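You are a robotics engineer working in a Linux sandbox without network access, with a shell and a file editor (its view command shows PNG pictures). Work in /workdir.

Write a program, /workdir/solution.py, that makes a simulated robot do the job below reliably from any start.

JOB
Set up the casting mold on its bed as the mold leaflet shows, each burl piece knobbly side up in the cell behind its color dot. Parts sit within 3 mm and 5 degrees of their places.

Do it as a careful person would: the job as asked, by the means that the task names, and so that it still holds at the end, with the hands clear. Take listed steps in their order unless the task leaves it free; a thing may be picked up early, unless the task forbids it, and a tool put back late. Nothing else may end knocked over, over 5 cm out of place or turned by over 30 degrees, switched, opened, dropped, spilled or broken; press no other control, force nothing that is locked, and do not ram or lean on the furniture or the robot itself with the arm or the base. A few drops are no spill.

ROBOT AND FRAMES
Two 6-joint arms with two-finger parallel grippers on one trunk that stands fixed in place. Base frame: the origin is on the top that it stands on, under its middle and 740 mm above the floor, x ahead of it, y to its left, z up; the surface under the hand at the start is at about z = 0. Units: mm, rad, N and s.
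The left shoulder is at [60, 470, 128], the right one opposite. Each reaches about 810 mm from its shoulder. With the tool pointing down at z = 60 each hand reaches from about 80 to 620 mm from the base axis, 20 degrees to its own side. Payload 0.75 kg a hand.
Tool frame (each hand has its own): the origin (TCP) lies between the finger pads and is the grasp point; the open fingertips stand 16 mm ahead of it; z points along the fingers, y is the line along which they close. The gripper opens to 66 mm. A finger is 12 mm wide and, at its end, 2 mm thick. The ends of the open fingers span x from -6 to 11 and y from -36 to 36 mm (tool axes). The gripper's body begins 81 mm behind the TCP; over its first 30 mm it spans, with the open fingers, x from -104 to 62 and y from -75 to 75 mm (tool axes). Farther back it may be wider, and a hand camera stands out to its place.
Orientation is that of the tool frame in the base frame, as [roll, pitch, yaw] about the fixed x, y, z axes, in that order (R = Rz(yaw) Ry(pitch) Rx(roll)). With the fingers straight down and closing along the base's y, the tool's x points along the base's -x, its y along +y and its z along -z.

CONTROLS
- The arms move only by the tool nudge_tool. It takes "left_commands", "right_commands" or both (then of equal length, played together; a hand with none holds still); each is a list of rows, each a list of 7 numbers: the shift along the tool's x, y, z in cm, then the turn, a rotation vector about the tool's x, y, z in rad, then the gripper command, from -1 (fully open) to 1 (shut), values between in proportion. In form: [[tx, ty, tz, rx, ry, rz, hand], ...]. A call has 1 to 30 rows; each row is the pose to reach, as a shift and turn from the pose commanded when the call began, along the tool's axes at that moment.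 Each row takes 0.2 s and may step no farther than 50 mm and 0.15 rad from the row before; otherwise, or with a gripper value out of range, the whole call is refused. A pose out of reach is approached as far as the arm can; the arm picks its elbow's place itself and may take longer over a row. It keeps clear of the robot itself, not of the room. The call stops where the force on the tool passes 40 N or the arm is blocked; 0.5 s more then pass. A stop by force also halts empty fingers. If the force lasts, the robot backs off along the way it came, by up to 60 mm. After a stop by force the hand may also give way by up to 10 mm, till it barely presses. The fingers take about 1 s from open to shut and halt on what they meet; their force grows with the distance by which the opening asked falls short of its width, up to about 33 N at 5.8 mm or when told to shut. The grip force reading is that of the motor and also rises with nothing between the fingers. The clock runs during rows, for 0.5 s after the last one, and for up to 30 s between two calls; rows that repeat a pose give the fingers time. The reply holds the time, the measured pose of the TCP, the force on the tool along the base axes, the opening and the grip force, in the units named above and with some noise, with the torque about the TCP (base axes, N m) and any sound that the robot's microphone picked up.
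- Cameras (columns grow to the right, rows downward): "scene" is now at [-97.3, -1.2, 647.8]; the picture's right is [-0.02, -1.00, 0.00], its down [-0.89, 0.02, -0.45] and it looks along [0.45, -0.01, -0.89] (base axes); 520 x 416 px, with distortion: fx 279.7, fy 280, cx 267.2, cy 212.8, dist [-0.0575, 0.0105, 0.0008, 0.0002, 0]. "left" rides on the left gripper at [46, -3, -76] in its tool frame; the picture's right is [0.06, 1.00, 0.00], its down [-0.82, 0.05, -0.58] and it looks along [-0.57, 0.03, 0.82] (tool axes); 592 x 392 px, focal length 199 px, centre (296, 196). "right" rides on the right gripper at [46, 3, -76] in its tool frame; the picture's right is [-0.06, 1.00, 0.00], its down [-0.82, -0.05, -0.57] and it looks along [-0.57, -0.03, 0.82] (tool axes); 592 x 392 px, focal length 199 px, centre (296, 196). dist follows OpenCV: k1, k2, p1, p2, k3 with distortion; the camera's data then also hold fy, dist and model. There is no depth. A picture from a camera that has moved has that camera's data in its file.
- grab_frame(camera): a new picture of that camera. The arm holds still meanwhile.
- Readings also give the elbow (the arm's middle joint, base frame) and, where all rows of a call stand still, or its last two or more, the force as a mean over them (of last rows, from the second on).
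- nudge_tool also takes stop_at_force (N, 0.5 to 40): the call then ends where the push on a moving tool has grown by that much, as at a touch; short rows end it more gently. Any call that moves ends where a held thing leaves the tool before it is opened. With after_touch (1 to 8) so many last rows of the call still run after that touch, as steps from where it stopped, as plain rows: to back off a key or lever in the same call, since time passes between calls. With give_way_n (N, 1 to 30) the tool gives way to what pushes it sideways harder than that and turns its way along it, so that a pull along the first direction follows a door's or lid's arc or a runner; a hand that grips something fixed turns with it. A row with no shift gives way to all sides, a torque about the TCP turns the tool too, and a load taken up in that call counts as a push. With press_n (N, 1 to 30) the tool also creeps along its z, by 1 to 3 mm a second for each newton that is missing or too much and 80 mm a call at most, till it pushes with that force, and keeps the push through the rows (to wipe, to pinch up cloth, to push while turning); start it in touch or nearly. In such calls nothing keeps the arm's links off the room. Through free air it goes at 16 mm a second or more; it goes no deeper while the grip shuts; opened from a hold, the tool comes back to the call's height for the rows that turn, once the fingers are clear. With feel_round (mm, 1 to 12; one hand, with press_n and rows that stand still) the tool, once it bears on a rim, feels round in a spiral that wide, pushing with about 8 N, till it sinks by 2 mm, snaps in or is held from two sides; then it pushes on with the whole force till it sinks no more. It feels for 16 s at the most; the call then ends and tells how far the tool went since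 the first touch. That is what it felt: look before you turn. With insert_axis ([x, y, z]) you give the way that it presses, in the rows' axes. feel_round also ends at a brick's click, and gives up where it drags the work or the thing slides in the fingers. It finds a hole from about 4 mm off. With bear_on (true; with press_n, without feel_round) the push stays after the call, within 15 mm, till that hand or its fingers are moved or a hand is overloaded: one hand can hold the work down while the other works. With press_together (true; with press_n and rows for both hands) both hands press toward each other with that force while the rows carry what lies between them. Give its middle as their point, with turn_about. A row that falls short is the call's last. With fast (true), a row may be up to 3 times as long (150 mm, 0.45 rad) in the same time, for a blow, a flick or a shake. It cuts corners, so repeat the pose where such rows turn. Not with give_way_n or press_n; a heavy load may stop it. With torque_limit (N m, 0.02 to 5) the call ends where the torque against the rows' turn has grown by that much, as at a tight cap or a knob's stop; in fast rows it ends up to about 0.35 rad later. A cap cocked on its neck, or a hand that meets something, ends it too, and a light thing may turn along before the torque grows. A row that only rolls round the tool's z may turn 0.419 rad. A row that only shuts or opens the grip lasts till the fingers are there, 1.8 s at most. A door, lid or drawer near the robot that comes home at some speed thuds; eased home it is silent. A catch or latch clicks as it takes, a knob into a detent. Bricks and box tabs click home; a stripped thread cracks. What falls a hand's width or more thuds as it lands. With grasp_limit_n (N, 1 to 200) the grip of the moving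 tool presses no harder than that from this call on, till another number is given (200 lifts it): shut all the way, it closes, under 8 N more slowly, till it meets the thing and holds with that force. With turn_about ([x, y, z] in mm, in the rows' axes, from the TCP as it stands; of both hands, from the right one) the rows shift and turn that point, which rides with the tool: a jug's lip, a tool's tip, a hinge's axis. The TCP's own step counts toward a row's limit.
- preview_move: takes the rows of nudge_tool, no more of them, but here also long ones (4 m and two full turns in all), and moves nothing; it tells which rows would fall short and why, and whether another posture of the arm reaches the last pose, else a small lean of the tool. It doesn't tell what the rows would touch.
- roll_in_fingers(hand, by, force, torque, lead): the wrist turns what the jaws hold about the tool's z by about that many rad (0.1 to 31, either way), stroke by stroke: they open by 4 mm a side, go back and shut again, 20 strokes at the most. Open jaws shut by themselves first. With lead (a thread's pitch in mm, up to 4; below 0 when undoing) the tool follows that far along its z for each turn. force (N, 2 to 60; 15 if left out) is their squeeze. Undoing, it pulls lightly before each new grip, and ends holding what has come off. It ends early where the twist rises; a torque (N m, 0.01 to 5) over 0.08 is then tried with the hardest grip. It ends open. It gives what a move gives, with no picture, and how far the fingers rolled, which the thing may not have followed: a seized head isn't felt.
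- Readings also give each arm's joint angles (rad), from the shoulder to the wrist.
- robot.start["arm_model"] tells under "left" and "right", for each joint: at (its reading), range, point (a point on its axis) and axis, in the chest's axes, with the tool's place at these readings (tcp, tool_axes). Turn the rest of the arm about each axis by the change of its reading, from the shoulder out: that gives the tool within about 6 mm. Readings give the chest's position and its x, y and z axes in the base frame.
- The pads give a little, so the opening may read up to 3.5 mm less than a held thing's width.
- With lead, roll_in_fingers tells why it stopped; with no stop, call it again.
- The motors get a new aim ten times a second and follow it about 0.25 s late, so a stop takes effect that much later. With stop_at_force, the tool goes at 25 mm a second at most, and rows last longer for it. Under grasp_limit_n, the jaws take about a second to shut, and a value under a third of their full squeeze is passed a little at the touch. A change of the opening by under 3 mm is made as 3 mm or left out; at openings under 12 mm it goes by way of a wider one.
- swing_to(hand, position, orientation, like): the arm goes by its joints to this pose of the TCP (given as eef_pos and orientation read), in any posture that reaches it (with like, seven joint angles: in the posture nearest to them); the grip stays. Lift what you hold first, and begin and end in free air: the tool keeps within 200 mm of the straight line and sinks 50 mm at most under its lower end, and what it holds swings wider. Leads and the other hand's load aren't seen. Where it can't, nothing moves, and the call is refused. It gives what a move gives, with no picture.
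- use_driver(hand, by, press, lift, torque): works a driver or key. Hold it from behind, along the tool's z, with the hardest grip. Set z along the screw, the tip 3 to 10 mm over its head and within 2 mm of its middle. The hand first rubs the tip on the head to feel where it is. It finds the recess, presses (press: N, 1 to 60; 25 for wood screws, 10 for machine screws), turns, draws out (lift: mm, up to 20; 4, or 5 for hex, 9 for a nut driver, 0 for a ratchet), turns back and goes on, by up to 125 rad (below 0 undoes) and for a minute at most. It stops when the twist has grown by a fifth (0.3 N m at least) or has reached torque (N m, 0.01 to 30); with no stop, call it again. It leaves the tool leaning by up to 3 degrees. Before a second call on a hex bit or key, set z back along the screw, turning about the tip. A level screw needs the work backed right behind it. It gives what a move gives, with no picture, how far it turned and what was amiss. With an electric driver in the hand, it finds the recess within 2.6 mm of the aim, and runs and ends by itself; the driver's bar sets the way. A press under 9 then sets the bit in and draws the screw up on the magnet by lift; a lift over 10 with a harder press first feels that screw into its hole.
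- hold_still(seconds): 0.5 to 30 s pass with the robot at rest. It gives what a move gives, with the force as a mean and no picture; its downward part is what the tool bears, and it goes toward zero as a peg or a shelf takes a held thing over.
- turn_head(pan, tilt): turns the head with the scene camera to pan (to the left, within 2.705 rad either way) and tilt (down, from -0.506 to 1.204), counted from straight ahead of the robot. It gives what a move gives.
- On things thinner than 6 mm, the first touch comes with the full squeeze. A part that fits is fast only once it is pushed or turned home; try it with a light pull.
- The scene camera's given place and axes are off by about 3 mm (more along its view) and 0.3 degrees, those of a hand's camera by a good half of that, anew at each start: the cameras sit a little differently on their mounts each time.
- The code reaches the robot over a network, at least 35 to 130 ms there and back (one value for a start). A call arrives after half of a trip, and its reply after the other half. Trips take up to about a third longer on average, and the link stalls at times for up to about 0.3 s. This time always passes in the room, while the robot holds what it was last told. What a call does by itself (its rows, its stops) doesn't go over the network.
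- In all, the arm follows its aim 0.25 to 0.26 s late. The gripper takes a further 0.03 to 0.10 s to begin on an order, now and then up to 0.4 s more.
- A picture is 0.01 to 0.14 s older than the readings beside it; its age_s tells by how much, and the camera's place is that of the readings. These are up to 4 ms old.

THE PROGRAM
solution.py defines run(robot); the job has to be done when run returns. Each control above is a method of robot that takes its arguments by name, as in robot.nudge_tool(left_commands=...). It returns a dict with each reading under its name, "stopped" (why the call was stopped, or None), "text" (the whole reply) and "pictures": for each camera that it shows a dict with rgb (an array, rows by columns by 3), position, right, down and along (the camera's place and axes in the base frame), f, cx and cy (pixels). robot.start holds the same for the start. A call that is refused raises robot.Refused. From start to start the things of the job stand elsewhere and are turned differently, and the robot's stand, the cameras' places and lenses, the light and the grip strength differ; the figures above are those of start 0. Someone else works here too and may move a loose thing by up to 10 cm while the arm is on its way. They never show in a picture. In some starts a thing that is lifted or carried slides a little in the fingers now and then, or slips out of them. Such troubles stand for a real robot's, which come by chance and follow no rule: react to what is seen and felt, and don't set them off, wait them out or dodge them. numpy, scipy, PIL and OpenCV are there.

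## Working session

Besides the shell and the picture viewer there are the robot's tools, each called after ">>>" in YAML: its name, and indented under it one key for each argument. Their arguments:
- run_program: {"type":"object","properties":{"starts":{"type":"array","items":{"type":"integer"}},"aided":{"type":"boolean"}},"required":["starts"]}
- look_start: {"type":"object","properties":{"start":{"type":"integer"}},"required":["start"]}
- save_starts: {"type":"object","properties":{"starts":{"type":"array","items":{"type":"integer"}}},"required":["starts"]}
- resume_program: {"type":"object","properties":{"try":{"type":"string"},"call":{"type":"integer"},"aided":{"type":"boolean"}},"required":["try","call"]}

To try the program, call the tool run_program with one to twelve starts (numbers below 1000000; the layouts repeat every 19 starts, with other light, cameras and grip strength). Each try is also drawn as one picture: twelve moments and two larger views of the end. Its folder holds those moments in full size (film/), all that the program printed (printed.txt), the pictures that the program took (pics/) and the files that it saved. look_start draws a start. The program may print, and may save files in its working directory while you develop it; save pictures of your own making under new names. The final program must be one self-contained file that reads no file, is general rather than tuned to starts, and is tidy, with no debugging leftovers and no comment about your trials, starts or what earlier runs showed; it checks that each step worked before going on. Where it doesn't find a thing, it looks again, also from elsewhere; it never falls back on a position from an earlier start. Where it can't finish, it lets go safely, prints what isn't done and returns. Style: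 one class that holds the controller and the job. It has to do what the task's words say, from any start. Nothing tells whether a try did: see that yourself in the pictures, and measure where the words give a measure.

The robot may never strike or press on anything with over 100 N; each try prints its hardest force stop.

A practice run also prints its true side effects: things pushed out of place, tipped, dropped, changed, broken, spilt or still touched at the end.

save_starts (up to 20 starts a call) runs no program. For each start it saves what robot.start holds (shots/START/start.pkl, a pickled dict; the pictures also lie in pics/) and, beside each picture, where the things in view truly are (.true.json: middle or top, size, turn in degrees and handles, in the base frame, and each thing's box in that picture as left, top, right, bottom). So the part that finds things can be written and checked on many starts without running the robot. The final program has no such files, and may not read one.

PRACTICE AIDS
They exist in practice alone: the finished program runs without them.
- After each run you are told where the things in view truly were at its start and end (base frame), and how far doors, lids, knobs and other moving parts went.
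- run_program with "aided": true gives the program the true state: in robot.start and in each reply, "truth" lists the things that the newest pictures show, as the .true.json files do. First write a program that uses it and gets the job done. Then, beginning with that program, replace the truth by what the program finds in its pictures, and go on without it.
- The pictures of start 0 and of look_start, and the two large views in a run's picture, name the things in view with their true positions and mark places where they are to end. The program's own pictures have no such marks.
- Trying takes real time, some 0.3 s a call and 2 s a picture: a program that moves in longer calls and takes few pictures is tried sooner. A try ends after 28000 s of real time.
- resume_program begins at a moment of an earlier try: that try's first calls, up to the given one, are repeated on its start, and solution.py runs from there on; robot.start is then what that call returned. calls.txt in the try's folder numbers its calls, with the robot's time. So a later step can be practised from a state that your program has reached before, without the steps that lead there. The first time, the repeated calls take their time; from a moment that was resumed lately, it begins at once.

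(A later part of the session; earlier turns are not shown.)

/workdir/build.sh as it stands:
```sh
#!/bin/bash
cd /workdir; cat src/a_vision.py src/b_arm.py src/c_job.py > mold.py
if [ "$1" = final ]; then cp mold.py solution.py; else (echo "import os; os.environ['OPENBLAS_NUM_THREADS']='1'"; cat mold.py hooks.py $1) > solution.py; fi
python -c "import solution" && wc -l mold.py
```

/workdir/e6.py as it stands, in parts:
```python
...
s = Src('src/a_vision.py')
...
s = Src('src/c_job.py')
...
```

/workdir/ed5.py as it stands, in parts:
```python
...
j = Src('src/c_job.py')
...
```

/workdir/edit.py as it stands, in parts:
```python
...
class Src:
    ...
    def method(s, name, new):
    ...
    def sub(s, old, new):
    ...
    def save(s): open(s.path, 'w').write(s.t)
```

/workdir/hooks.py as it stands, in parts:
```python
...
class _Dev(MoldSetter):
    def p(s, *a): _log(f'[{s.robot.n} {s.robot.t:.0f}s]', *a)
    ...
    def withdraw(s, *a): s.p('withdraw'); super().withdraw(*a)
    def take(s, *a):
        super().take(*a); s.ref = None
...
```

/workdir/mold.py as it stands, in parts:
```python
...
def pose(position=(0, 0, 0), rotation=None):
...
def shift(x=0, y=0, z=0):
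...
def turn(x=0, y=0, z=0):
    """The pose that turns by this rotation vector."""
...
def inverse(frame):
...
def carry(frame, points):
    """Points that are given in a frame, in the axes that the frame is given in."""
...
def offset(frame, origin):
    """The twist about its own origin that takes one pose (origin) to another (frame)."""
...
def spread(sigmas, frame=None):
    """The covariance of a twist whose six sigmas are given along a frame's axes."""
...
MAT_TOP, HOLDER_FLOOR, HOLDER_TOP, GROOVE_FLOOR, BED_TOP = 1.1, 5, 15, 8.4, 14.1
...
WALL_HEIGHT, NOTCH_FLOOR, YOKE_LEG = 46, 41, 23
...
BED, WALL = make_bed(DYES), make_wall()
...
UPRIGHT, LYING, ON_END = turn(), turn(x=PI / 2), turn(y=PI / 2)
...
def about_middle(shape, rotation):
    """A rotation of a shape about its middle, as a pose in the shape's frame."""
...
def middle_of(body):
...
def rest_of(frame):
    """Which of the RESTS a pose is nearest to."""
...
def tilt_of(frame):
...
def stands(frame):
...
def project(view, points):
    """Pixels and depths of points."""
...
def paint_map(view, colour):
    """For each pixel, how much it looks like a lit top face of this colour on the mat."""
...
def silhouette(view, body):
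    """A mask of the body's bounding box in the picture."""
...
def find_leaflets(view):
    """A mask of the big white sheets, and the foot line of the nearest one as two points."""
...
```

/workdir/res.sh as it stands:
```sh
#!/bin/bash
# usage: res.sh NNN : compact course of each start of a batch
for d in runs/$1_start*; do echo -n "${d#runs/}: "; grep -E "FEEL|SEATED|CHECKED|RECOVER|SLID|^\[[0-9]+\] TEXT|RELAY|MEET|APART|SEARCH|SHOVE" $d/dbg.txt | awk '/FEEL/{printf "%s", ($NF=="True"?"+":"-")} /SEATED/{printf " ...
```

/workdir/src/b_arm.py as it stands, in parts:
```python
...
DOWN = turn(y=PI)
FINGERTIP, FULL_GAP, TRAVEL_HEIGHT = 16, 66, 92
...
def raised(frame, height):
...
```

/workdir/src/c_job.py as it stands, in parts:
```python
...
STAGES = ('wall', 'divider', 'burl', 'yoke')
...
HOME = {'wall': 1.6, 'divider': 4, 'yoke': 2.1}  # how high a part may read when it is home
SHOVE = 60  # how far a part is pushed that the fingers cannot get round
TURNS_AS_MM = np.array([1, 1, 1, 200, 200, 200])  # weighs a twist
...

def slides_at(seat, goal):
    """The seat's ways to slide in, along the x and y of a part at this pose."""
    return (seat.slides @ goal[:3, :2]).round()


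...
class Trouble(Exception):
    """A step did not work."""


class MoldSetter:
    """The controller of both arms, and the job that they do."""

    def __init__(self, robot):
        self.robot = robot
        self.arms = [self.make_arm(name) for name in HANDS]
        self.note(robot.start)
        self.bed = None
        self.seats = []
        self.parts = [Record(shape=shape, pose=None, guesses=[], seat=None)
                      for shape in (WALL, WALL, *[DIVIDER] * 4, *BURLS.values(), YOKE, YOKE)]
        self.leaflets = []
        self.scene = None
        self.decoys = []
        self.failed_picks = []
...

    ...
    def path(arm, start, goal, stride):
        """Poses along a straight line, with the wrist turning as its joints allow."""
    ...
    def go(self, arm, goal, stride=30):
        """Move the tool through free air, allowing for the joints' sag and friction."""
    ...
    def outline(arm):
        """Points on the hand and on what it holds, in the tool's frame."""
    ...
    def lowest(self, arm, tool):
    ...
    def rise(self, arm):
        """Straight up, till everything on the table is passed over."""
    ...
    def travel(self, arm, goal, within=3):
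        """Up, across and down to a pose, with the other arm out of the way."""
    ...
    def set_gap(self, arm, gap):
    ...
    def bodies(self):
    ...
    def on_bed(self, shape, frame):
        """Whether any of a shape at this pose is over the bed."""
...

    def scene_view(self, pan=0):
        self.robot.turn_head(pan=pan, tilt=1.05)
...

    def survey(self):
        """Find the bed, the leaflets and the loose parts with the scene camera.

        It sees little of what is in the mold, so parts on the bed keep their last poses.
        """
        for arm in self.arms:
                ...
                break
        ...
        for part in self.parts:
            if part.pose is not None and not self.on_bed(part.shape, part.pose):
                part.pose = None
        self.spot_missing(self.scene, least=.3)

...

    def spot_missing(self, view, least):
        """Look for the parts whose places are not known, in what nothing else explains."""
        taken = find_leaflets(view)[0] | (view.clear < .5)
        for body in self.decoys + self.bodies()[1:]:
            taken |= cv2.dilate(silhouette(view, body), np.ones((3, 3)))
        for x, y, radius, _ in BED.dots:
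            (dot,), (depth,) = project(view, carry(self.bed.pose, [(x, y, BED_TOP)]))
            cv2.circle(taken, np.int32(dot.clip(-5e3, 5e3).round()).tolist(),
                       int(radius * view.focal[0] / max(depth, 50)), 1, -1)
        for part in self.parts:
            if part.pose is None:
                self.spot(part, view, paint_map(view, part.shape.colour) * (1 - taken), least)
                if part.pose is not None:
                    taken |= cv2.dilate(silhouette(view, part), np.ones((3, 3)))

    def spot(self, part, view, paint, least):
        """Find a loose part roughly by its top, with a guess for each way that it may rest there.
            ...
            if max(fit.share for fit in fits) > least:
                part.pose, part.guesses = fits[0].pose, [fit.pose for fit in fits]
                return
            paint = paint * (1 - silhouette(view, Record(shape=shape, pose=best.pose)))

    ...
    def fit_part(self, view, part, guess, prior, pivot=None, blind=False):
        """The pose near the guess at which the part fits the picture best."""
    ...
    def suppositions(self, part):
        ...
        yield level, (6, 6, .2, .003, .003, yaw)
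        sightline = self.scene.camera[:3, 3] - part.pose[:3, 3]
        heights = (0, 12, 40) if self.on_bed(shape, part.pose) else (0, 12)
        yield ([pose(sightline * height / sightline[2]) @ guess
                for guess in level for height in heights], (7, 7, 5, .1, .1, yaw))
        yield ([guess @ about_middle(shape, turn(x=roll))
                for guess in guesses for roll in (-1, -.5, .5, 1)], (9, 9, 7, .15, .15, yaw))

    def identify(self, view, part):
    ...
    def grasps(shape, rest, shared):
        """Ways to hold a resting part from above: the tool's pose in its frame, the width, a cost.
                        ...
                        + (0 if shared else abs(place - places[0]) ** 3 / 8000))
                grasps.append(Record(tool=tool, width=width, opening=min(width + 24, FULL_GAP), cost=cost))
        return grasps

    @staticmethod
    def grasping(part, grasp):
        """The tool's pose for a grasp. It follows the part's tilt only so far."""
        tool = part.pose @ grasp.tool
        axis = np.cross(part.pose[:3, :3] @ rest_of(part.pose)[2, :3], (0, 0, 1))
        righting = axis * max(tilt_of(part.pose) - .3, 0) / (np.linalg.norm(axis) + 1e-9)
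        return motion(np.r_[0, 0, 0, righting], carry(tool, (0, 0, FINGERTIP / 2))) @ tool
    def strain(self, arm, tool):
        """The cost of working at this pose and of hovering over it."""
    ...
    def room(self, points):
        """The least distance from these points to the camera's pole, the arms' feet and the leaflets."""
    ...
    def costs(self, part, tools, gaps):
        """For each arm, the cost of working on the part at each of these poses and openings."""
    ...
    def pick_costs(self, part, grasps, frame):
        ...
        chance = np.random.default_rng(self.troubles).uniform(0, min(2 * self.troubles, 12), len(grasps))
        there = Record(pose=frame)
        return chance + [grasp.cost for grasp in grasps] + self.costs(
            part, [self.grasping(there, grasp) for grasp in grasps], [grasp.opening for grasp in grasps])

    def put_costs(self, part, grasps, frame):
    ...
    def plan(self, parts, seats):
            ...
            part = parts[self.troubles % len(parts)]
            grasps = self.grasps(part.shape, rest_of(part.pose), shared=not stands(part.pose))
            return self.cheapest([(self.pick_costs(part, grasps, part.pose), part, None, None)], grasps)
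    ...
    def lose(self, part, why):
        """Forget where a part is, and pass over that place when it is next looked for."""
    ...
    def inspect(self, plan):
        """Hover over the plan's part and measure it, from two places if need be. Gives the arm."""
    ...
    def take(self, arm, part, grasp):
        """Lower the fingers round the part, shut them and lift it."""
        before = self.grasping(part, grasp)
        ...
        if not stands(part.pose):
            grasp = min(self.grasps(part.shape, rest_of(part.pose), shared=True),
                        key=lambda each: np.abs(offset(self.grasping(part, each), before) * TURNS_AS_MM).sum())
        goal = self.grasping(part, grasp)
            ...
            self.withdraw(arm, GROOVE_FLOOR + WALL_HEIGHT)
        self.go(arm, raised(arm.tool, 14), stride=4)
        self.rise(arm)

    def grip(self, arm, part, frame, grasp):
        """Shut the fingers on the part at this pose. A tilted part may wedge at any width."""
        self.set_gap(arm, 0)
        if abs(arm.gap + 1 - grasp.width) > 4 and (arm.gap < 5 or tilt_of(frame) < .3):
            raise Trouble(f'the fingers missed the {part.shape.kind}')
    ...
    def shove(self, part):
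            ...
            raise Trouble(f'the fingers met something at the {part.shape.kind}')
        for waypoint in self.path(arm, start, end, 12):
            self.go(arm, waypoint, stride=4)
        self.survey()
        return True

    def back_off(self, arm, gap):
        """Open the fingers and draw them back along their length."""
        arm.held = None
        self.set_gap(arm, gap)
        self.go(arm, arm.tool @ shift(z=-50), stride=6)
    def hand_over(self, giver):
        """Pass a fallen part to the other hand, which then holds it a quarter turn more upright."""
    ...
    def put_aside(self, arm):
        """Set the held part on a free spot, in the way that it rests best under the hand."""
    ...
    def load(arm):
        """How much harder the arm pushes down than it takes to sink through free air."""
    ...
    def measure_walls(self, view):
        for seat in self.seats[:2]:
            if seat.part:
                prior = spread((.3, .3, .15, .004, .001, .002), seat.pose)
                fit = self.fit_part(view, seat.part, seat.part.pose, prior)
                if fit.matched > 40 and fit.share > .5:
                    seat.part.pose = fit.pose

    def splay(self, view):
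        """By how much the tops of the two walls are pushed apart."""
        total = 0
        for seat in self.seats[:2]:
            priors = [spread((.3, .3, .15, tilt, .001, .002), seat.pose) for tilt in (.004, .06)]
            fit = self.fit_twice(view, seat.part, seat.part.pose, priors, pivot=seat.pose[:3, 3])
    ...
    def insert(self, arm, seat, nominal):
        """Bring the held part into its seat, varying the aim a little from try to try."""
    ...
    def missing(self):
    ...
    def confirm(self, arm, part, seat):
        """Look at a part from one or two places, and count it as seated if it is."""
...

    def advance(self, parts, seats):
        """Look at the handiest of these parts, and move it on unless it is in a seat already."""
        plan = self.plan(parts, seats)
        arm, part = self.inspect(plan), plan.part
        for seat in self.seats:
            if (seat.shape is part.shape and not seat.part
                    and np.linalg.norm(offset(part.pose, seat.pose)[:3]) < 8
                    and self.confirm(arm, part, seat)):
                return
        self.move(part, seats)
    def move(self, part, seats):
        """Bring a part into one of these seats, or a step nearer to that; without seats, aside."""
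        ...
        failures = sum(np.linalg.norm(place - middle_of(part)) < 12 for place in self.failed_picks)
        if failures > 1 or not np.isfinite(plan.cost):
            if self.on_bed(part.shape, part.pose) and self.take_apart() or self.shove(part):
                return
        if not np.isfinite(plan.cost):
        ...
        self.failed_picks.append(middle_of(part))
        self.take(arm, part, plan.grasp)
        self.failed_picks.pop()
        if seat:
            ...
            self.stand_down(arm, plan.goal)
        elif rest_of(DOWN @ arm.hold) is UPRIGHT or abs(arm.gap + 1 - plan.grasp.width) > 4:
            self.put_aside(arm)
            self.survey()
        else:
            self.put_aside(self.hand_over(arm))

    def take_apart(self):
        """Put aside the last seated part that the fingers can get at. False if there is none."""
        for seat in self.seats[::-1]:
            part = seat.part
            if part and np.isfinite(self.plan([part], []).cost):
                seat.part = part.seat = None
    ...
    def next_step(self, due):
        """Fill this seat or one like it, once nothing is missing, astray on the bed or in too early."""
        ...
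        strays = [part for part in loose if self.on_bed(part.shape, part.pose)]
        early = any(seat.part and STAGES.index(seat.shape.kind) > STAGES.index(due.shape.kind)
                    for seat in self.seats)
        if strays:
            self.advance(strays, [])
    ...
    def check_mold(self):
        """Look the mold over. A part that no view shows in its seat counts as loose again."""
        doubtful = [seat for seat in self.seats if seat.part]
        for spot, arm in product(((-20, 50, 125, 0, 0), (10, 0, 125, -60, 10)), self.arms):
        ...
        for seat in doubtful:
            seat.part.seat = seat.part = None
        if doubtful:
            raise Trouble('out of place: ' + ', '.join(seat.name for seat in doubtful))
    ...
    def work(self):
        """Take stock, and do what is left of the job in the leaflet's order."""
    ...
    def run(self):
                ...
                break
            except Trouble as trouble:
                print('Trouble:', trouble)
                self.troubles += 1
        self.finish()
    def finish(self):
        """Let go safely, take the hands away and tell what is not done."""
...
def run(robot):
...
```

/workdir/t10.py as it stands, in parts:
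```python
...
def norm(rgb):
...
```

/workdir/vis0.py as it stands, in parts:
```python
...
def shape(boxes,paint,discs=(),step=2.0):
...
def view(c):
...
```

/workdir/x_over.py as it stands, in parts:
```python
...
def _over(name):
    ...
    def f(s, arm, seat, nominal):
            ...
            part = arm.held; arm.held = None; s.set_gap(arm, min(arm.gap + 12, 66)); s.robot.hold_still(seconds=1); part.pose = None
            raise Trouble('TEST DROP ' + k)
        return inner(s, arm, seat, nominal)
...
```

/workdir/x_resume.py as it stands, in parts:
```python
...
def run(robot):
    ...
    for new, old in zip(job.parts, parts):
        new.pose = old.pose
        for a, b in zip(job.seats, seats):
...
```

View /workdir/tmp/a.png

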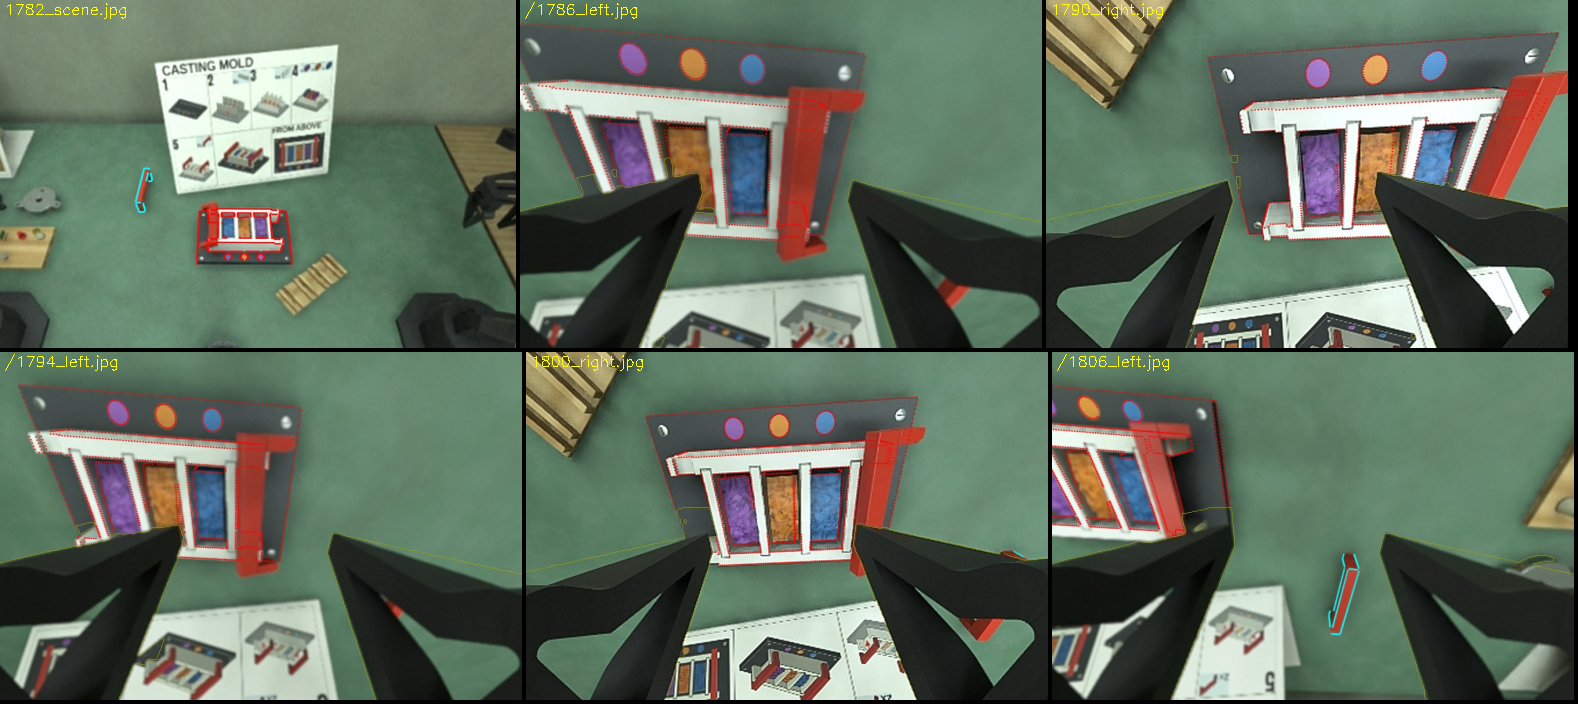

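```bash
cd /workdir && cat > ed9.py <<'E'
from edit import Src
c = Src('src/c_job.py')
c.sub("Record(shape=shape, pose=None, guesses=[], seat=None)", "Record(shape=shape, pose=None, guesses=[], eye=None, seat=None)")
c.sub('''        It sees little of what is in the mold, so parts on the bed keep their last poses.
''', '''        It sees little of what is in the mold, so parts that are at their seats keep their poses.
''')
c.sub('''            if part.pose is not None and not self.on_bed(part.shape, part.pose):
                part.pose = None
''', '''            if part.pose is not None and not self.seat_near(part):
                part.pose = None
''')
c.sub('''    def scene_view(self, pan=0):''', '''    def seat_near(self, part):
        """The seat that a part is in or nearly in, or None."""
        near = (seat for seat in self.seats if seat.shape is part.shape and not seat.part
                and np.linalg.norm(offset(part.pose, seat.pose)[:3]) < 8)
        return part.seat or next(near, None)

    def scene_view(self, pan=0):''')
c.method('spot_missing', '''
    def spot_missing(self, view, least):
        """Look for the parts whose places are not known, in what nothing else explains."""
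        taken = find_leaflets(view)[0] | (view.clear < .5)
        for x, y, radius, _ in BED.dots:
            (dot,), (depth,) = project(view, carry(self.bed.pose, [(x, y, BED_TOP)]))
            cv2.circle(taken, np.int32(dot.clip(-5e3, 5e3).round()).tolist(),
                       int(radius * view.focal[0] / max(depth, 50)), 1, -1)
        for part in self.missing():
            paint = paint_map(view, part.shape.colour) * (1 - taken)
            for body in self.decoys + self.bodies():
                if (body.shape.colour == part.shape.colour).all():
                    paint *= 1 - cv2.dilate(silhouette(view, body), np.ones((3, 3)))
            self.spot(part, view, paint, least)
''')
c.sub('''                part.pose, part.guesses = fits[0].pose, [fit.pose for fit in fits]
''', '''                part.pose, part.guesses = fits[0].pose, [fit.pose for fit in fits]
                part.eye = view.camera[:3, 3]
''')
c.sub('''        sightline = self.scene.camera[:3, 3] - part.pose[:3, 3]
        heights = (0, 12, 40) if self.on_bed(shape, part.pose) else (0, 12)
        yield ([pose(sightline * height / sightline[2]) @ guess
                for guess in level for height in heights], (7, 7, 5, .1, .1, yaw))
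        yield ([guess @ about_middle(shape, turn(x=roll))
                for guess in guesses for roll in (-1, -.5, .5, 1)], (9, 9, 7, .15, .15, yaw))
''', '''        sightline = part.eye - part.pose[:3, 3]
        lifts = [pose(sightline * height / sightline[2])
                 for height in ((0, 12, 28, 40) if self.on_bed(shape, part.pose) else (0, 12))]
        yield [lift @ guess for guess in level for lift in lifts], (7, 7, 5, .1, .1, yaw)
        yield ([lift @ guess @ about_middle(shape, turn(x=roll)) for guess in guesses
                for lift in lifts[::2] for roll in (-1, -.5, .5, 1)], (9, 9, 7, .15, .15, yaw))
''')
c.sub('''                grasps.append(Record(tool=tool, width=width, opening=min(width + 24, FULL_GAP), cost=cost))
        return grasps
''', '''                grasps.append(Record(tool=tool, width=width, opening=min(width + 24, FULL_GAP),
                                     cost=cost, shared=shared))
        return grasps

    def grasps_for(self, part):
        """The grasps for a part as it rests. One that lies flat is to be handed over."""
        rest = rest_of(part.pose)
        return self.grasps(part.shape, rest, shared=rest is not UPRIGHT and tilt_of(part.pose) < MOST_TILT)
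''')
c.sub("max(tilt_of(part.pose) - .3, 0)", "max(tilt_of(part.pose) - MOST_TILT, 0)")
c.sub("(arm.gap < 5 or tilt_of(frame) < .3)", "(arm.gap < 5 or tilt_of(frame) < MOST_TILT)")
c.sub("SHOVE = 60 ", "MOST_TILT = .3  # how far the hand follows the tilt of a fallen part\nSHOVE = 60 ")
c.sub('''        there = Record(pose=frame)
        return chance + [grasp.cost for grasp in grasps] + self.costs(
            part, [self.grasping(there, grasp) for grasp in grasps], [grasp.opening for grasp in grasps])
''', '''        tools = [self.grasping(Record(pose=frame), grasp) for grasp in grasps]
        own = [grasp.cost + 50 * np.linalg.norm((tool - frame @ grasp.tool)[:3, 1])
               for grasp, tool in zip(grasps, tools)]
        return chance + own + self.costs(part, tools, [grasp.opening for grasp in grasps])
''')
c.sub("grasps = self.grasps(part.shape, rest_of(part.pose), shared=not stands(part.pose))", "grasps = self.grasps_for(part)")
c.sub('''        """Lower the fingers round the part, shut them and lift it."""''', '''        """Lower the fingers round the part, shut them and lift it. Gives the grasp as it is made."""''')
c.sub('''            grasp = min(self.grasps(part.shape, rest_of(part.pose), shared=True),
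''', '''            grasp = min(self.grasps_for(part),
''')
c.sub('''        self.go(arm, raised(arm.tool, 14), stride=4)
        self.rise(arm)
''', '''        self.go(arm, raised(arm.tool, 14), stride=4)
        self.rise(arm)
        return grasp
''')
c.sub('''        for waypoint in self.path(arm, start, end, 12):
            self.go(arm, waypoint, stride=4)
        self.survey()
        return True
''', '''        for waypoint in self.path(arm, start, end, 12):
            self.go(arm, waypoint, stride=4)
        place = middle_of(part)
        self.survey()
        for other in self.bodies():
            if other.shape is part.shape and np.linalg.norm(middle_of(other) - place) < 12:
                self.lose(other, f'the {part.shape.kind} does not slide')
        return True
''')
c.method('advance', '''
    def advance(self, parts, seats):
        """Look at the handiest of these parts, and move it on unless it is in a seat already."""
        plan = self.plan(parts, seats)
        arm, part = self.inspect(plan), plan.part
        seat = self.seat_near(part)
        if not (seat and self.confirm(arm, part, seat)):
            self.move(part, seats)
''')
c.sub('''        if failures > 1 or not np.isfinite(plan.cost):
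            if self.on_bed''', '''        if failures > 1 or not np.isfinite(plan.cost):
            self.failed_picks = []
            if self.on_bed''')
c.sub('''        self.take(arm, part, plan.grasp)
        self.failed_picks.pop()''', '''        grasp = self.take(arm, part, plan.grasp)
        self.failed_picks.pop()''')
c.sub('''        elif rest_of(DOWN @ arm.hold) is UPRIGHT or abs(arm.gap + 1 - plan.grasp.width) > 4:
            self.put_aside(arm)
            self.survey()
        else:
            self.put_aside(self.hand_over(arm))
''', '''        elif grasp.shared:
            self.put_aside(self.hand_over(arm))
        else:
            self.put_aside(arm)
            self.survey()
''')
c.sub('''        """Look the mold over. A part that no view shows in its seat counts as loose again."""''', '''        """Look the mold over. A part that no view shows in its seat counts as missing."""''')
c.sub('''            seat.part.seat = seat.part = None
        if doubtful:''', '''            seat.part.pose = seat.part.seat = seat.part = None
        if doubtful:''')
c.sub('''            except Trouble as trouble:
                print('Trouble:', trouble)
                self.troubles += 1''', '''            except SETBACKS as trouble:
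                print('Trouble:', trouble)
                self.troubles += 1''')
c.sub('''            except Trouble as trouble:
                print('Trouble:', trouble)
        missing''', '''            except SETBACKS as trouble:
                print('Trouble:', trouble)
        missing''')
c.sub('''    """A step did not work."""
''', '''    """A step did not work."""


SETBACKS = Trouble, ValueError, cv2.error  # the last two come of pictures that make no sense
''')
c.save()
E
python ed9.py && sed -i 's/    def take(s, \*a):/    def take(s, *a):\n        g = super().take(*a); s.ref = None; return g\n    def _unused(s, *a):/' hooks.py && sed -i 's/except Trouble as t: s.p(.RECOVER., t); raise/except Exception as t: s.p("RECOVER", t, "" if isinstance(t, Trouble) else _tb.format_exc()); raise/' hooks.py && sed -i 's/        new.pose = old.pose$/        new.pose = old.pose; new.eye = scene.camera[:3, 3]/' x_resume.py && ./build.sh x_over.py; cat t32.py | head -40; cat replay.py | head -60
```

```text
1819 mold.py
"""identify on normal cases: how often does it leave the upright, level answer?"""
import sys, glob, pickle, time, numpy as np, cv2, mold as M, replay
from mold import *
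cv2.setNumThreads(1); np.set_printoptions(precision=1,suppress=True)
SC=Record(camera=pose((-97,0,648)))
n=0;t0=time.time(); stat={}
for f in sorted(glob.glob('tmp/cases_0*.pkl'))[int(sys.argv[1])::2]:
    for c in pickle.load(open(f,'rb')):
        if c['what']!='id': continue
        job,view,part,arm=replay.restore(M,c); job.scene=SC; before=part.pose.copy()
        fits=[]; fp=job.fit_part
        job.fit_part=lambda *a,**k:(fits.append(fp(*a,**k)),fits[-1])[1]
        ok=job.identify(view,part); n+=1
        up=max([q for q in fits[:4] if q.pose[2,2]>.9],key=lambda q:q.cover-q.extent/2); dn=[q for q in fits[:4] if q.pose[2,2]<-.9]
        if dn: d=max(dn,key=lambda q:q.cover-q.extent/2); stat.setdefault(part.shape.kind,[]).append(((d.cover-d.extent/2)-(up.cover-up.extent/2))/max(d.cover,1))
        if not ok or part.pose[2,2]<.9997 or abs(part.pose[2,3]-before[2,3])>1.5:
            b=[q for q in fits if np.allclose(q.pose,part.pose)] or fits[:1]
            print(f[10:-4],c['n'],part.shape.kind,ok,f'{up.matched:.0f}/{up.expected} -> {b[0].matched:.0f}/{b[0].expected}',offset(part.pose,before)*(1,1,1,57,57,57),'z %.1f'%part.pose[2,3],flush=True)
print(n,'cases',time.time()-t0,{k:np.sort(v)[-4:].round(2).tolist() for k,v in stat.items()})
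"""replay.py RUN : rerun that run's own solution.py on its log; dump cases (one per picture use) to tmp/cases_RUN.pkl"""
import sys, os, pickle, importlib.util, numpy as np, tempfile, copy
def cases(run):
    out = f'/workdir/tmp/cases_{run}.pkl'
    if os.path.exists(out): return pickle.load(open(out, 'rb'))
    start, log = pickle.load(open(f'/workdir/runs/{run}/log.pkl', 'rb'))
    spec = importlib.util.spec_from_file_location('old', f'/workdir/runs/{run}/solution.py'); m = importlib.util.module_from_spec(spec); spec.loader.exec_module(m)
    class End(BaseException): pass
    class Fake:
        class Refused(Exception): pass
        def __init__(s): s.start = start; s.n = 0; s.t = 0; s.truth = None
        def __getattr__(s, name):
            def call(**kw):
                if s.n >= len(log) or log[s.n][0] != name: raise End
                s.n += 1; return log[s.n - 1][2]
            return call
    f = Fake(); res = []
    def snap(job, what, view, part, arm=None, **k):
        res.append(dict(what=what, n=f.n, picture=log[f.n - 1][2]['pictures'], camera=view.camera.copy(), clear=view.clear > .5, index=[i for i, p in enumerate(job.parts) if p is part][0],
            poses=[None if p.pose is None else p.pose.copy() for p in job.parts], bed=job.bed.pose, tool=arm and arm.tool.copy(), hold=arm and arm.hold.copy(), truth=log[f.n - 1][2].get('truth'), **k))
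    m._log = m._overlay = lambda *a, **k: None
    class J(m._Dev):
        def measure_held(s, arm, view, *a, **k):
            snap(s, 'held', view, arm.held, arm); return super().measure_held(arm, view, *a, **k)
        def identify(s, view, part, *a, **k):
            snap(s, 'id', view, part); return super().identify(view, part, *a, **k)
        def look(s, arm, *a, **k):
            v = super().look(arm, *a, **k); snap(s, 'look', v, s.parts[0], seated=[q.seat and q.seat.name for q in s.parts]); return v
        def is_seated(s, view, part, seat, *a, **k):
            snap(s, 'seat', view, part, seat=seat.pose); return super().is_seated(view, part, seat, *a, **k)
    try: J(f).run()
    except End: pass
    print(run, 'replayed', f.n, 'of', len(log)); pickle.dump(res, open(out, 'wb')); return res
def restore(M, c):
    """A job of module M in the state of a case: (job, view, part, arm)."""
    R = M.Record; job = M.MoldSetter.__new__(M.MoldSetter)
    job.bed = R(shape=M.BED, pose=c["bed"]); job.seats = job.make_seats(job.bed); job.leaflets = []
    job.parts = [R(shape=s, pose=p, guesses=[], seat=None) for s, p in zip([M.WALL] * 2 + [M.DIVIDER] * 4 + list(M.BURLS.values()) + [M.YOKE] * 2, c['poses'])]
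    view = M.make_view(next(iter(c['picture'].values()))); view.camera = c['camera'].copy(); view.clear = np.float32(c['clear'])
    part = job.parts[c['index']]
    return job, view, part, R(held=part, tool=c['tool'], hold=c['hold'])
if __name__ == '__main__':
    for r in sys.argv[1:]: print(len(cases(r)))
```

```bash
cd /workdir && python - <<'E'
from edit import Src
c = Src('src/c_job.py')
c.sub('''        total = 0
        for seat in self.seats[:2]:
''', '''        total = 0
        for seat in self.filled(self.seats[:2]):
''')
c.sub('''        for seat in self.seats[:2]:
            if seat.part:
                prior = spread((.3, .3, .15, .004, .001, .002), seat.pose)
                fit = self.fit_part(view, seat.part, seat.part.pose, prior)
                if fit.matched > 40 and fit.share > .5:
                    seat.part.pose = fit.pose
''', '''        for seat in self.filled(self.seats[:2]):
            prior = spread((.3, .3, .15, .004, .001, .002), seat.pose)
            fit = self.fit_part(view, seat.part, seat.part.pose, prior)
            if fit.matched > 40 and fit.share > .5:
                seat.part.pose = fit.pose
''')
c.t = c.t.replace('self.filled(', 'filled(')
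c.sub('''def slides_at(seat, goal):''', '''def filled(seats):
    return [seat for seat in seats if seat.part]


def slides_at(seat, goal):''')
c.sub("doubtful = [seat for seat in self.seats if seat.part]", "doubtful = filled(self.seats)")
c.sub('''        for seat in self.seats[::-1]:
            part = seat.part
            if part and np.isfinite(self.plan([part], []).cost):''', '''        for seat in filled(self.seats)[::-1]:
            part = seat.part
            if np.isfinite(self.plan([part], []).cost):''')
c.sub('''        early = any(seat.part and STAGES.index(seat.shape.kind) > STAGES.index(due.shape.kind)
                    for seat in self.seats)
''', '''        early = any(STAGES.index(seat.shape.kind) > STAGES.index(due.shape.kind)
                    for seat in filled(self.seats))
''')
c.save()
E
sed -i 's/R(shape=s, pose=p, guesses=\[\], seat=None)/R(shape=s, pose=p, guesses=[], eye=np.array([-97, 0, 648.]), seat=None)/' replay.py
./build.sh x_over.py; cat keep/src_028/*.py > tmp/old_mold.py; cat > t47.py <<'E'
"""first survey of earlier runs: old against new code"""
import sys, glob, pickle, numpy as np, cv2
sys.path.insert(0,'tmp'); import old_mold as O, mold as N
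cv2.setNumThreads(1)
for f in sorted(glob.glob('runs/0[12]*_start*/log.pkl'))[int(sys.argv[1])::2]:
    if int(f[5:8])<17 or int(f[5:8]) in (26,27,28): continue
    start, log = pickle.load(open(f,'rb'))
    pic=[r for n,kw,r in log if n=='grab_frame' and kw['camera']=='scene'][0]
    out=[]
    for M in (O,N):
        class R:
            def turn_head(s,**k): pass
            def grab_frame(s,**k): return pic
        r=R(); r.start=start; j=M.MoldSetter(r); j.park=lambda a:None; j.survey(); out.append([p.pose for p in j.parts])
    d=[None if a is None or b is None else np.abs(a-b).max().round(1) for a,b in zip(*out)]
    print(f[5:-8], 'ok' if all(x is not None and x<3 for x in d) else d, end=' | ', flush=True)
E
(python t47.py 0 & python t47.py 1; wait) 2>&1 | cut -c1-2500
```

```text
1822 mold.py
017_start1 ok | 017_start4 ok | 017_start5 ok | 017_start7 ok | 018_start11 ok | 018_start10 ok | 018_start9 ok | 018_start8 ok | 020_start0 ok | 019_start8 ok | 020_start13 ok | 020_start12 ok | 020_start15 ok | 020_start14 ok | 021_start10 ok | 020_start16 ok | 021_start16 ok | 021_start8 ok | 022_start10 ok | 022_start8 ok | 023_start17 ok | 023_start18 ok | 023_start2 ok | 023_start3 ok | 024_start22 ok | 024_start19 ok | 024_start28 ok | 024_start25 ok | 024_start33 ok | 024_start32 ok | 025_start32 ok | 025_start16 ok | 025_start9 ok | 025_start5 ok | 029_start1 ok | 029_start10 ok | 029_start12 ok | 029_start4 ok | 
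```

```bash
cd /workdir; cat > x_over2.py <<'E'
# test harness: lets go of one part over the bed, and stops when that stage is done
KIND = 'wall'
_N = {}
def _over(name):
    inner = getattr(_Dev, name)
    def f(s, arm, seat, nominal):
        if 'rng' not in _N:
            _N['rng'] = rng = np.random.default_rng(int(_tm.time()))
            _N['when'] = {'wall': int(rng.choice([1, 2, 2, 2])), 'divider': int(rng.integers(1, 5)), 'burl': int(rng.integers(1, 4)), 'yoke': int(rng.integers(1, 3))}[KIND]
        k = seat.shape.kind; _N[k] = _N.get(k, 0) + 1; rng = _N['rng']
        if k == KIND and _N[k] == _N['when']:
            for _ in range(50):
                goal = shift(*rng.normal(size=2) * rng.choice([8, 35]), seat.depth + rng.uniform(30, 65) + YOKE_LEG * (k == 'yoke')) @ nominal @ turn(z=rng.normal() * rng.choice([.05, .5]))
                if np.isfinite(s.strain(arm, raised(goal, -50) @ inverse(arm.hold))) and s.room(carry(goal @ inverse(arm.hold), s.outline(arm))) > 15 and s.lowest(arm, goal @ inverse(arm.hold)) > 64: break
            s.travel(arm, goal @ inverse(arm.hold), 10)
            part = arm.held; arm.held = None; s.set_gap(arm, min(arm.gap + 12, 66)); s.robot.hold_still(seconds=1); part.pose = None
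            raise Trouble('TEST DROP ' + k)
        return inner(s, arm, seat, nominal)
    setattr(_Dev, name, f)
_over('insert'); _over('lay_in')
class _Stop(BaseException): pass
def _step(s, due):
    strays = [q for q in s.parts if q.seat is None and (q.pose is None or s.on_bed(q.shape, q.pose))]
    if STAGES.index(due.shape.kind) > STAGES.index(KIND) and not strays or s.robot.n > 1500: raise _Stop
    MoldSetter.next_step(s, due)
_Dev.next_step = _step
def _run(s):
    try: MoldSetter.run(s)
    except _Stop: s.finish()
_Dev.run = _run
E
./build.sh x_over2.py
```

```text
1822 mold.py
```

>>> run_program:
  starts: [2,3,6,7,11,13]
  aided: true

```text
start 2: the program ran to its end; ended at 433 s after 268 calls; force stops 0; side effects: none; picture: runs/037_start2/film.png
truly, at the start (base frame, mm): slotted side wall middle [144.0, 266.0, 23.0], turned -154.0 degrees; red clamp yoke middle [313.0, 278.0, 20.0], turned -22.0 degrees; slotted side wall middle [143.0, 122.0, 23.0], turned 52.0 degrees; red clamp yoke middle [519.0, 361.0, 20.0], turned 98.0 degrees; white mold divider middle [249.0, -150.0, 25.0], turned -101.0 degrees; white mold divider middle [241.0, -193.0, 25.0], turned -101.0 degrees; white mold divider middle [232.0, -237.0, 25.0], turned -101.0 degrees; white mold divider middle [223.0, -280.0, 25.0], turned -101.0 degrees; blue burl piece middle [452.0, -198.0, 17.0], turned -103.0 degrees; orange burl piece middle [349.0, -212.0, 17.0], turned 85.0 degrees; purple burl piece middle [346.0, -141.0, 17.0], turned -89.0 degrees; divider holder middle [236.0, -215.0, 8.0], turned -101.0 degrees; mold leaflet middle [589.0, 65.0, 133.0], turned -87.0 degrees
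truly, at the end (base frame, mm): slotted side wall middle [351.0, 50.0, 31.0], turned 90.0 degrees; red clamp yoke middle [313.0, 278.0, 20.0], turned -22.0 degrees; slotted side wall middle [269.0, 50.0, 31.0], turned -90.0 degrees; red clamp yoke middle [519.0, 361.0, 20.0], turned 98.0 degrees; white mold divider middle [249.0, -150.0, 25.0], turned -101.0 degrees; white mold divider middle [241.0, -193.0, 25.0], turned -101.0 degrees; white mold divider middle [232.0, -237.0, 25.0], turned -101.0 degrees; white mold divider middle [223.0, -280.0, 25.0], turned -101.0 degrees; blue burl piece middle [452.0, -198.0, 17.0], turned -103.0 degrees; orange burl piece middle [349.0, -212.0, 17.0], turned 85.0 degrees; purple burl piece middle [346.0, -141.0, 17.0], turned -89.0 degrees; white oil strainer middle [303.0, 540.0, 21.0], turned -90.0 degrees; small steel washer middle [245.0, 605.0, 21.0], turned -90.0 degrees; red exhaust valve middle [303.0, 585.0, 17.0], turned -90.0 degrees; short green vane middle [303.0, 630.0, 20.0], turned 0.0 degrees; pump parts board middle [275.0, 645.0, 12.0], turned -90.0 degrees
Trouble: TEST DROP wall
Not done: divider 1, divider 2, divider 3, divider 4, blue burl piece, orange burl piece, purple burl piece, left yoke, right yoke
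cpu 18 calls 268

start 3: the program ran to its end; ended at 450 s after 276 calls; force stops 0; side effects: none; picture: runs/037_start3/film.png
truly, at the start (base frame, mm): slotted side wall middle [443.0, 374.0, 23.0], turned -177.0 degrees; red clamp yoke middle [452.0, 270.0, 20.0], turned 128.0 degrees; slotted side wall middle [284.0, 268.0, 23.0], turned -72.0 degrees; red clamp yoke middle [394.0, 182.0, 20.0], turned 102.0 degrees; white mold divider middle [241.0, -158.0, 25.0], turned -86.0 degrees; white mold divider middle [245.0, -201.0, 25.0], turned -86.0 degrees; white mold divider middle [248.0, -245.0, 25.0], turned -86.0 degrees; white mold divider middle [251.0, -289.0, 25.0], turned -86.0 degrees; blue burl piece middle [336.0, -175.0, 17.0], turned 144.0 degrees; orange burl piece middle [459.0, -294.0, 17.0], turned 150.0 degrees; purple burl piece middle [417.0, -52.0, 17.0], turned -26.0 degrees; divider holder middle [246.0, -223.0, 8.0], turned -86.0 degrees; mold leaflet middle [580.0, -9.0, 133.0], turned -93.0 degrees; white oil strainer middle [303.0, 540.0, 21.0], turned -90.0 degrees
truly, at the end (base frame, mm): slotted side wall middle [351.0, 49.0, 31.0], turned 90.0 degrees; red clamp yoke middle [452.0, 270.0, 20.0], turned 128.0 degrees; slotted side wall middle [269.0, 50.0, 31.0], turned -90.0 degrees; red clamp yoke middle [394.0, 182.0, 20.0], turned 102.0 degrees; white mold divider middle [241.0, -158.0, 25.0], turned -86.0 degrees; white mold divider middle [245.0, -201.0, 25.0], turned -86.0 degrees; white mold divider middle [248.0, -245.0, 25.0], turned -86.0 degrees; white mold divider middle [251.0, -289.0, 25.0], turned -86.0 degrees; blue burl piece middle [336.0, -175.0, 17.0], turned 144.0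 degrees; orange burl piece middle [459.0, -294.0, 17.0], turned 150.0 degrees; purple burl piece middle [417.0, -52.0, 17.0], turned -26.0 degrees; white oil strainer middle [303.0, 540.0, 21.0], turned -90.0 degrees; red exhaust valve middle [303.0, 585.0, 17.0], turned -90.0 degrees; short green vane middle [303.0, 630.0, 20.0], turned 0.0 degrees; pump parts board middle [275.0, 645.0, 12.0], turned -90.0 degrees; short green vane middle [303.0, 670.0, 20.0], turned 0.0 degrees
Trouble: TEST DROP wall
Not done: divider 1, divider 2, divider 3, divider 4, blue burl piece, orange burl piece, purple burl piece, left yoke, right yoke
cpu 16 calls 276

start 6: the program ran to its end; ended at 472 s after 286 calls; force stops 0; side effects: none; picture: runs/037_start6/film.png
truly, at the start (base frame, mm): slotted side wall middle [203.0, 266.0, 23.0], turned -125.0 degrees; red clamp yoke middle [127.0, 93.0, 20.0], turned 66.0 degrees; slotted side wall middle [368.0, 120.0, 23.0], turned -45.0 degrees; red clamp yoke middle [353.0, 382.0, 20.0], turned 131.0 degrees; white mold divider middle [115.0, -188.0, 25.0], turned -56.0 degrees; white mold divider middle [139.0, -225.0, 25.0], turned -56.0 degrees; white mold divider middle [164.0, -262.0, 25.0], turned -56.0 degrees; white mold divider middle [188.0, -298.0, 25.0], turned -56.0 degrees; blue burl piece middle [302.0, -227.0, 17.0], turned -147.0 degrees; orange burl piece middle [229.0, -429.0, 17.0], turned 156.0 degrees; purple burl piece middle [393.0, -88.0, 17.0], turned -58.0 degrees; mold leaflet middle [561.0, 62.0, 133.0], turned -89.0 degrees; divider holder middle [151.0, -243.0, 8.0], turned -56.0 degrees
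truly, at the end (base frame, mm): slotted side wall middle [219.0, -1.0, 31.0], turned -90.0 degrees; red clamp yoke middle [127.0, 93.0, 20.0], turned 66.0 degrees; slotted side wall middle [301.0, 0.0, 31.0], turned 90.0 degrees; red clamp yoke middle [353.0, 382.0, 20.0], turned 131.0 degrees; white mold divider middle [115.0, -188.0, 25.0], turned -56.0 degrees; white mold divider middle [139.0, -225.0, 25.0], turned -56.0 degrees; white mold divider middle [164.0, -262.0, 25.0], turned -56.0 degrees; white mold divider middle [188.0, -298.0, 25.0], turned -56.0 degrees; blue burl piece middle [302.0, -227.0, 17.0], turned -147.0 degrees; orange burl piece middle [229.0, -429.0, 17.0], turned 156.0 degrees; purple burl piece middle [393.0, -88.0, 17.0], turned -58.0 degrees; white oil strainer middle [253.0, 490.0, 21.0], turned -90.0 degrees; red exhaust valve middle [253.0, 535.0, 17.0], turned -90.0 degrees; small steel washer middle [195.0, 555.0, 21.0], turned -90.0 degrees; short green vane middle [253.0, 580.0, 20.0], turned 0.0 degrees; pump parts board middle [225.0, 595.0, 12.0], turned -90.0 degrees
Trouble: TEST DROP wall
Not done: divider 1, divider 2, divider 3, divider 4, blue burl piece, orange burl piece, purple burl piece, left yoke, right yoke
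cpu 19 calls 286

start 7: the program ran to its end; ended at 459 s after 279 calls; force stops 0; side effects: none; picture: runs/037_start7/film.png
truly, at the start (base frame, mm): slotted side wall middle [195.0, -41.0, 23.0], turned 81.0 degrees; red clamp yoke middle [447.0, 259.0, 20.0], turned -104.0 degrees; slotted side wall middle [159.0, 201.0, 23.0], turned 126.0 degrees; red clamp yoke middle [426.0, 129.0, 20.0], turned 148.0 degrees; white mold divider middle [280.0, -262.0, 25.0], turned -118.0 degrees; white mold divider middle [259.0, -301.0, 25.0], turned -118.0 degrees; white mold divider middle [239.0, -340.0, 25.0], turned -118.0 degrees; white mold divider middle [218.0, -379.0, 25.0], turned -118.0 degrees; blue burl piece middle [435.0, -265.0, 17.0], turned 99.0 degrees; orange burl piece middle [457.0, -333.0, 17.0], turned 102.0 degrees; purple burl piece middle [428.0, -209.0, 17.0], turned -65.0 degrees; flat middle plate middle [414.0, 475.0, 15.0], turned -90.0 degrees; plate rest middle [410.0, 475.0, 6.0], turned -90.0 degrees; white oil strainer middle [303.0, 440.0, 21.0], turned -90.0 degrees; red exhaust valve middle [303.0, 485.0, 17.0], turned -90.0 degrees; short green vane middle [303.0, 530.0, 20.0], turned 0.0 degrees
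truly, at the end (base frame, mm): slotted side wall middle [269.0, -50.0, 31.0], turned -90.0 degrees; red clamp yoke middle [447.0, 259.0, 20.0], turned -104.0 degrees; slotted side wall middle [351.0, -51.0, 31.0], turned 90.0 degrees; red clamp yoke middle [426.0, 129.0, 20.0], turned 148.0 degrees; white mold divider middle [280.0, -262.0, 25.0], turned -118.0 degrees; white mold divider middle [259.0, -301.0, 25.0], turned -118.0 degrees; white mold divider middle [239.0, -340.0, 25.0], turned -118.0 degrees; white mold divider middle [218.0, -379.0, 25.0], turned -118.0 degrees; blue burl piece middle [435.0, -265.0, 17.0], turned 99.0 degrees; orange burl piece middle [457.0, -333.0, 17.0], turned 102.0 degrees; purple burl piece middle [428.0, -209.0, 17.0], turned -65.0 degrees; small steel washer middle [245.0, 505.0, 21.0], turned -90.0 degrees; small steel washer middle [245.0, 565.0, 21.0], turned -90.0 degrees; red exhaust valve middle [303.0, 485.0, 17.0], turned -90.0 degrees; short green vane middle [303.0, 530.0, 20.0], turned 0.0 degrees; white oil strainer middle [303.0, 440.0, 21.0], turned -90.0 degrees
Trouble: TEST DROP wall
Not done: divider 1, divider 2, divider 3, divider 4, blue burl piece, orange burl piece, purple burl piece, left yoke, right yoke
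cpu 21 calls 279

start 11: the program ran to its end; ended at 473 s after 276 calls; force stops 0; side effects: none; picture: runs/037_start11/film.png
truly, at the start (base frame, mm): slotted side wall middle [401.0, 259.0, 23.0], turned 36.0 degrees; red clamp yoke middle [376.0, -17.0, 20.0], turned 168.0 degrees; slotted side wall middle [153.0, 67.0, 23.0], turned -158.0 degrees; red clamp yoke middle [247.0, 175.0, 20.0], turned 92.0 degrees; white mold divider middle [132.0, -213.0, 25.0], turned -79.0 degrees; white mold divider middle [140.0, -256.0, 25.0], turned -79.0 degrees; white mold divider middle [149.0, -299.0, 25.0], turned -79.0 degrees; white mold divider middle [157.0, -342.0, 25.0], turned -79.0 degrees; blue burl piece middle [240.0, -320.0, 17.0], turned -92.0 degrees; orange burl piece middle [262.0, -418.0, 17.0], turned 144.0 degrees; purple burl piece middle [326.0, -249.0, 17.0], turned -77.0 degrees; flat middle plate middle [364.0, 425.0, 15.0], turned -90.0 degrees; plate rest middle [360.0, 425.0, 6.0], turned -90.0 degrees; black end cover middle [364.0, 575.0, 11.0], turned -87.0 degrees; short green vane middle [253.0, 480.0, 20.0], turned 0.0 degrees; red exhaust valve middle [253.0, 435.0, 17.0], turned -90.0 degrees
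truly, at the end (base frame, mm): slotted side wall middle [219.0, -101.0, 31.0], turned -90.0 degrees; red clamp yoke middle [376.0, -17.0, 20.0], turned 168.0 degrees; slotted side wall middle [301.0, -99.0, 31.0], turned 90.0 degrees; red clamp yoke middle [247.0, 175.0, 20.0], turned 92.0 degrees; white mold divider middle [132.0, -213.0, 25.0], turned -79.0 degrees; white mold divider middle [140.0, -256.0, 25.0], turned -79.0 degrees; white mold divider middle [149.0, -299.0, 25.0], turned -79.0 degrees; white mold divider middle [157.0, -342.0, 25.0], turned -79.0 degrees; blue burl piece middle [240.0, -320.0, 17.0], turned -92.0 degrees; orange burl piece middle [262.0, -418.0, 17.0], turned 144.0 degrees; purple burl piece middle [326.0, -249.0, 17.0], turned -77.0 degrees; short green vane middle [253.0, 480.0, 20.0], turned 0.0 degrees; short green vane middle [253.0, 520.0, 20.0], turned 0.0 degrees; small steel washer middle [195.0, 515.0, 21.0], turned -90.0 degrees; tall brown vane middle [253.0, 560.0, 25.0], turned 0.0 degrees; small steel washer middle [195.0, 455.0, 21.0], turned -90.0 degrees
Trouble: TEST DROP wall
Not done: divider 1, divider 2, divider 3, divider 4, blue burl piece, orange burl piece, purple burl piece, left yoke, right yoke
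cpu 19 calls 276

start 13: the program ran to its end; ended at 483 s after 281 calls; force stops 0; side effects: none; picture: runs/037_start13/film.png
truly, at the start (base frame, mm): slotted side wall middle [76.0, 167.0, 23.0], turned 113.0 degrees; red clamp yoke middle [486.0, 335.0, 20.0], turned -47.0 degrees; slotted side wall middle [287.0, 224.0, 23.0], turned -23.0 degrees; red clamp yoke middle [387.0, 104.0, 20.0], turned -18.0 degrees; white mold divider middle [92.0, -122.0, 25.0], turned -73.0 degrees; white mold divider middle [105.0, -164.0, 25.0], turned -73.0 degrees; white mold divider middle [118.0, -206.0, 25.0], turned -73.0 degrees; white mold divider middle [131.0, -248.0, 25.0], turned -73.0 degrees; blue burl piece middle [388.0, -176.0, 17.0], turned 152.0 degrees; orange burl piece middle [229.0, -305.0, 17.0], turned -21.0 degrees; purple burl piece middle [246.0, -152.0, 17.0], turned -97.0 degrees; mold leaflet middle [555.0, 48.0, 133.0], turned -89.0 degrees; divider holder middle [111.0, -185.0, 8.0], turned -73.0 degrees
truly, at the end (base frame, mm): slotted side wall middle [219.0, 50.0, 31.0], turned -90.0 degrees; red clamp yoke middle [486.0, 335.0, 20.0], turned -47.0 degrees; slotted side wall middle [301.0, 50.0, 31.0], turned 90.0 degrees; red clamp yoke middle [387.0, 104.0, 20.0], turned -18.0 degrees; white mold divider middle [92.0, -122.0, 25.0], turned -73.0 degrees; white mold divider middle [105.0, -164.0, 25.0], turned -73.0 degrees; white mold divider middle [118.0, -206.0, 25.0], turned -73.0 degrees; white mold divider middle [131.0, -248.0, 25.0], turned -73.0 degrees; blue burl piece middle [388.0, -176.0, 17.0], turned 152.0 degrees; orange burl piece middle [229.0, -305.0, 17.0], turned -21.0 degrees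; purple burl piece middle [246.0, -152.0, 17.0], turned -97.0 degrees; white oil strainer middle [253.0, 540.0, 21.0], turned -90.0 degrees; red exhaust valve middle [253.0, 585.0, 17.0], turned -90.0 degrees; small steel washer middle [195.0, 605.0, 21.0], turned -90.0 degrees; short green vane middle [253.0, 630.0, 20.0], turned 0.0 degrees; flat middle plate middle [364.0, 575.0, 15.0], turned -90.0 degrees
Trouble: TEST DROP wall
Not done: divider 1, divider 2, divider 3, divider 4, blue burl piece, orange burl piece, purple burl piece, left yoke, right yoke
cpu 24 calls 281
```

```bash
cd /workdir && ./res.sh 037; sed -i 's/@ turn(z=rng.normal() \* rng.choice(\[.05, .5\]))/@ turn(z=rng.normal() * rng.choice([.05, .4])) @ turn(x=rng.choice([-1, 1]) * rng.uniform(.25, .5))/; s/rng.choice(\[8, 35\]), seat.depth + rng.uniform(30, 65)/rng.choice([8, 25]), 0) @ shift(-25 * (k == "wall"), 0, seat.depth + rng.uniform(45, 75)/' x_over2.py; grep -n "goal = " x_over2.py; ./build.sh x_over2.py
```

```text
037_start11: +nw R[133] meet down +fw 
037_start13: +nw R[135] down +fw 
037_start2: +nw R[138] meet down +fw 
037_start3: +nw R[134] meet down +fw 
037_start6: +nw R[131] meet down +fw 
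037_start7: R[63] meet down +nw +fw 
13:                goal = shift(*rng.normal(size=2) * rng.choice([8, 25]), 0) @ shift(-25 * (k == "wall"), 0, seat.depth + rng.uniform(45, 75) + YOKE_LEG * (k == 'yoke')) @ nominal @ turn(z=rng.normal() * rng.choice([.05, .4])) @ turn(x=rng.choice([-1, 1]) * rng.uniform(.25, .5))
1822 mold.py
```

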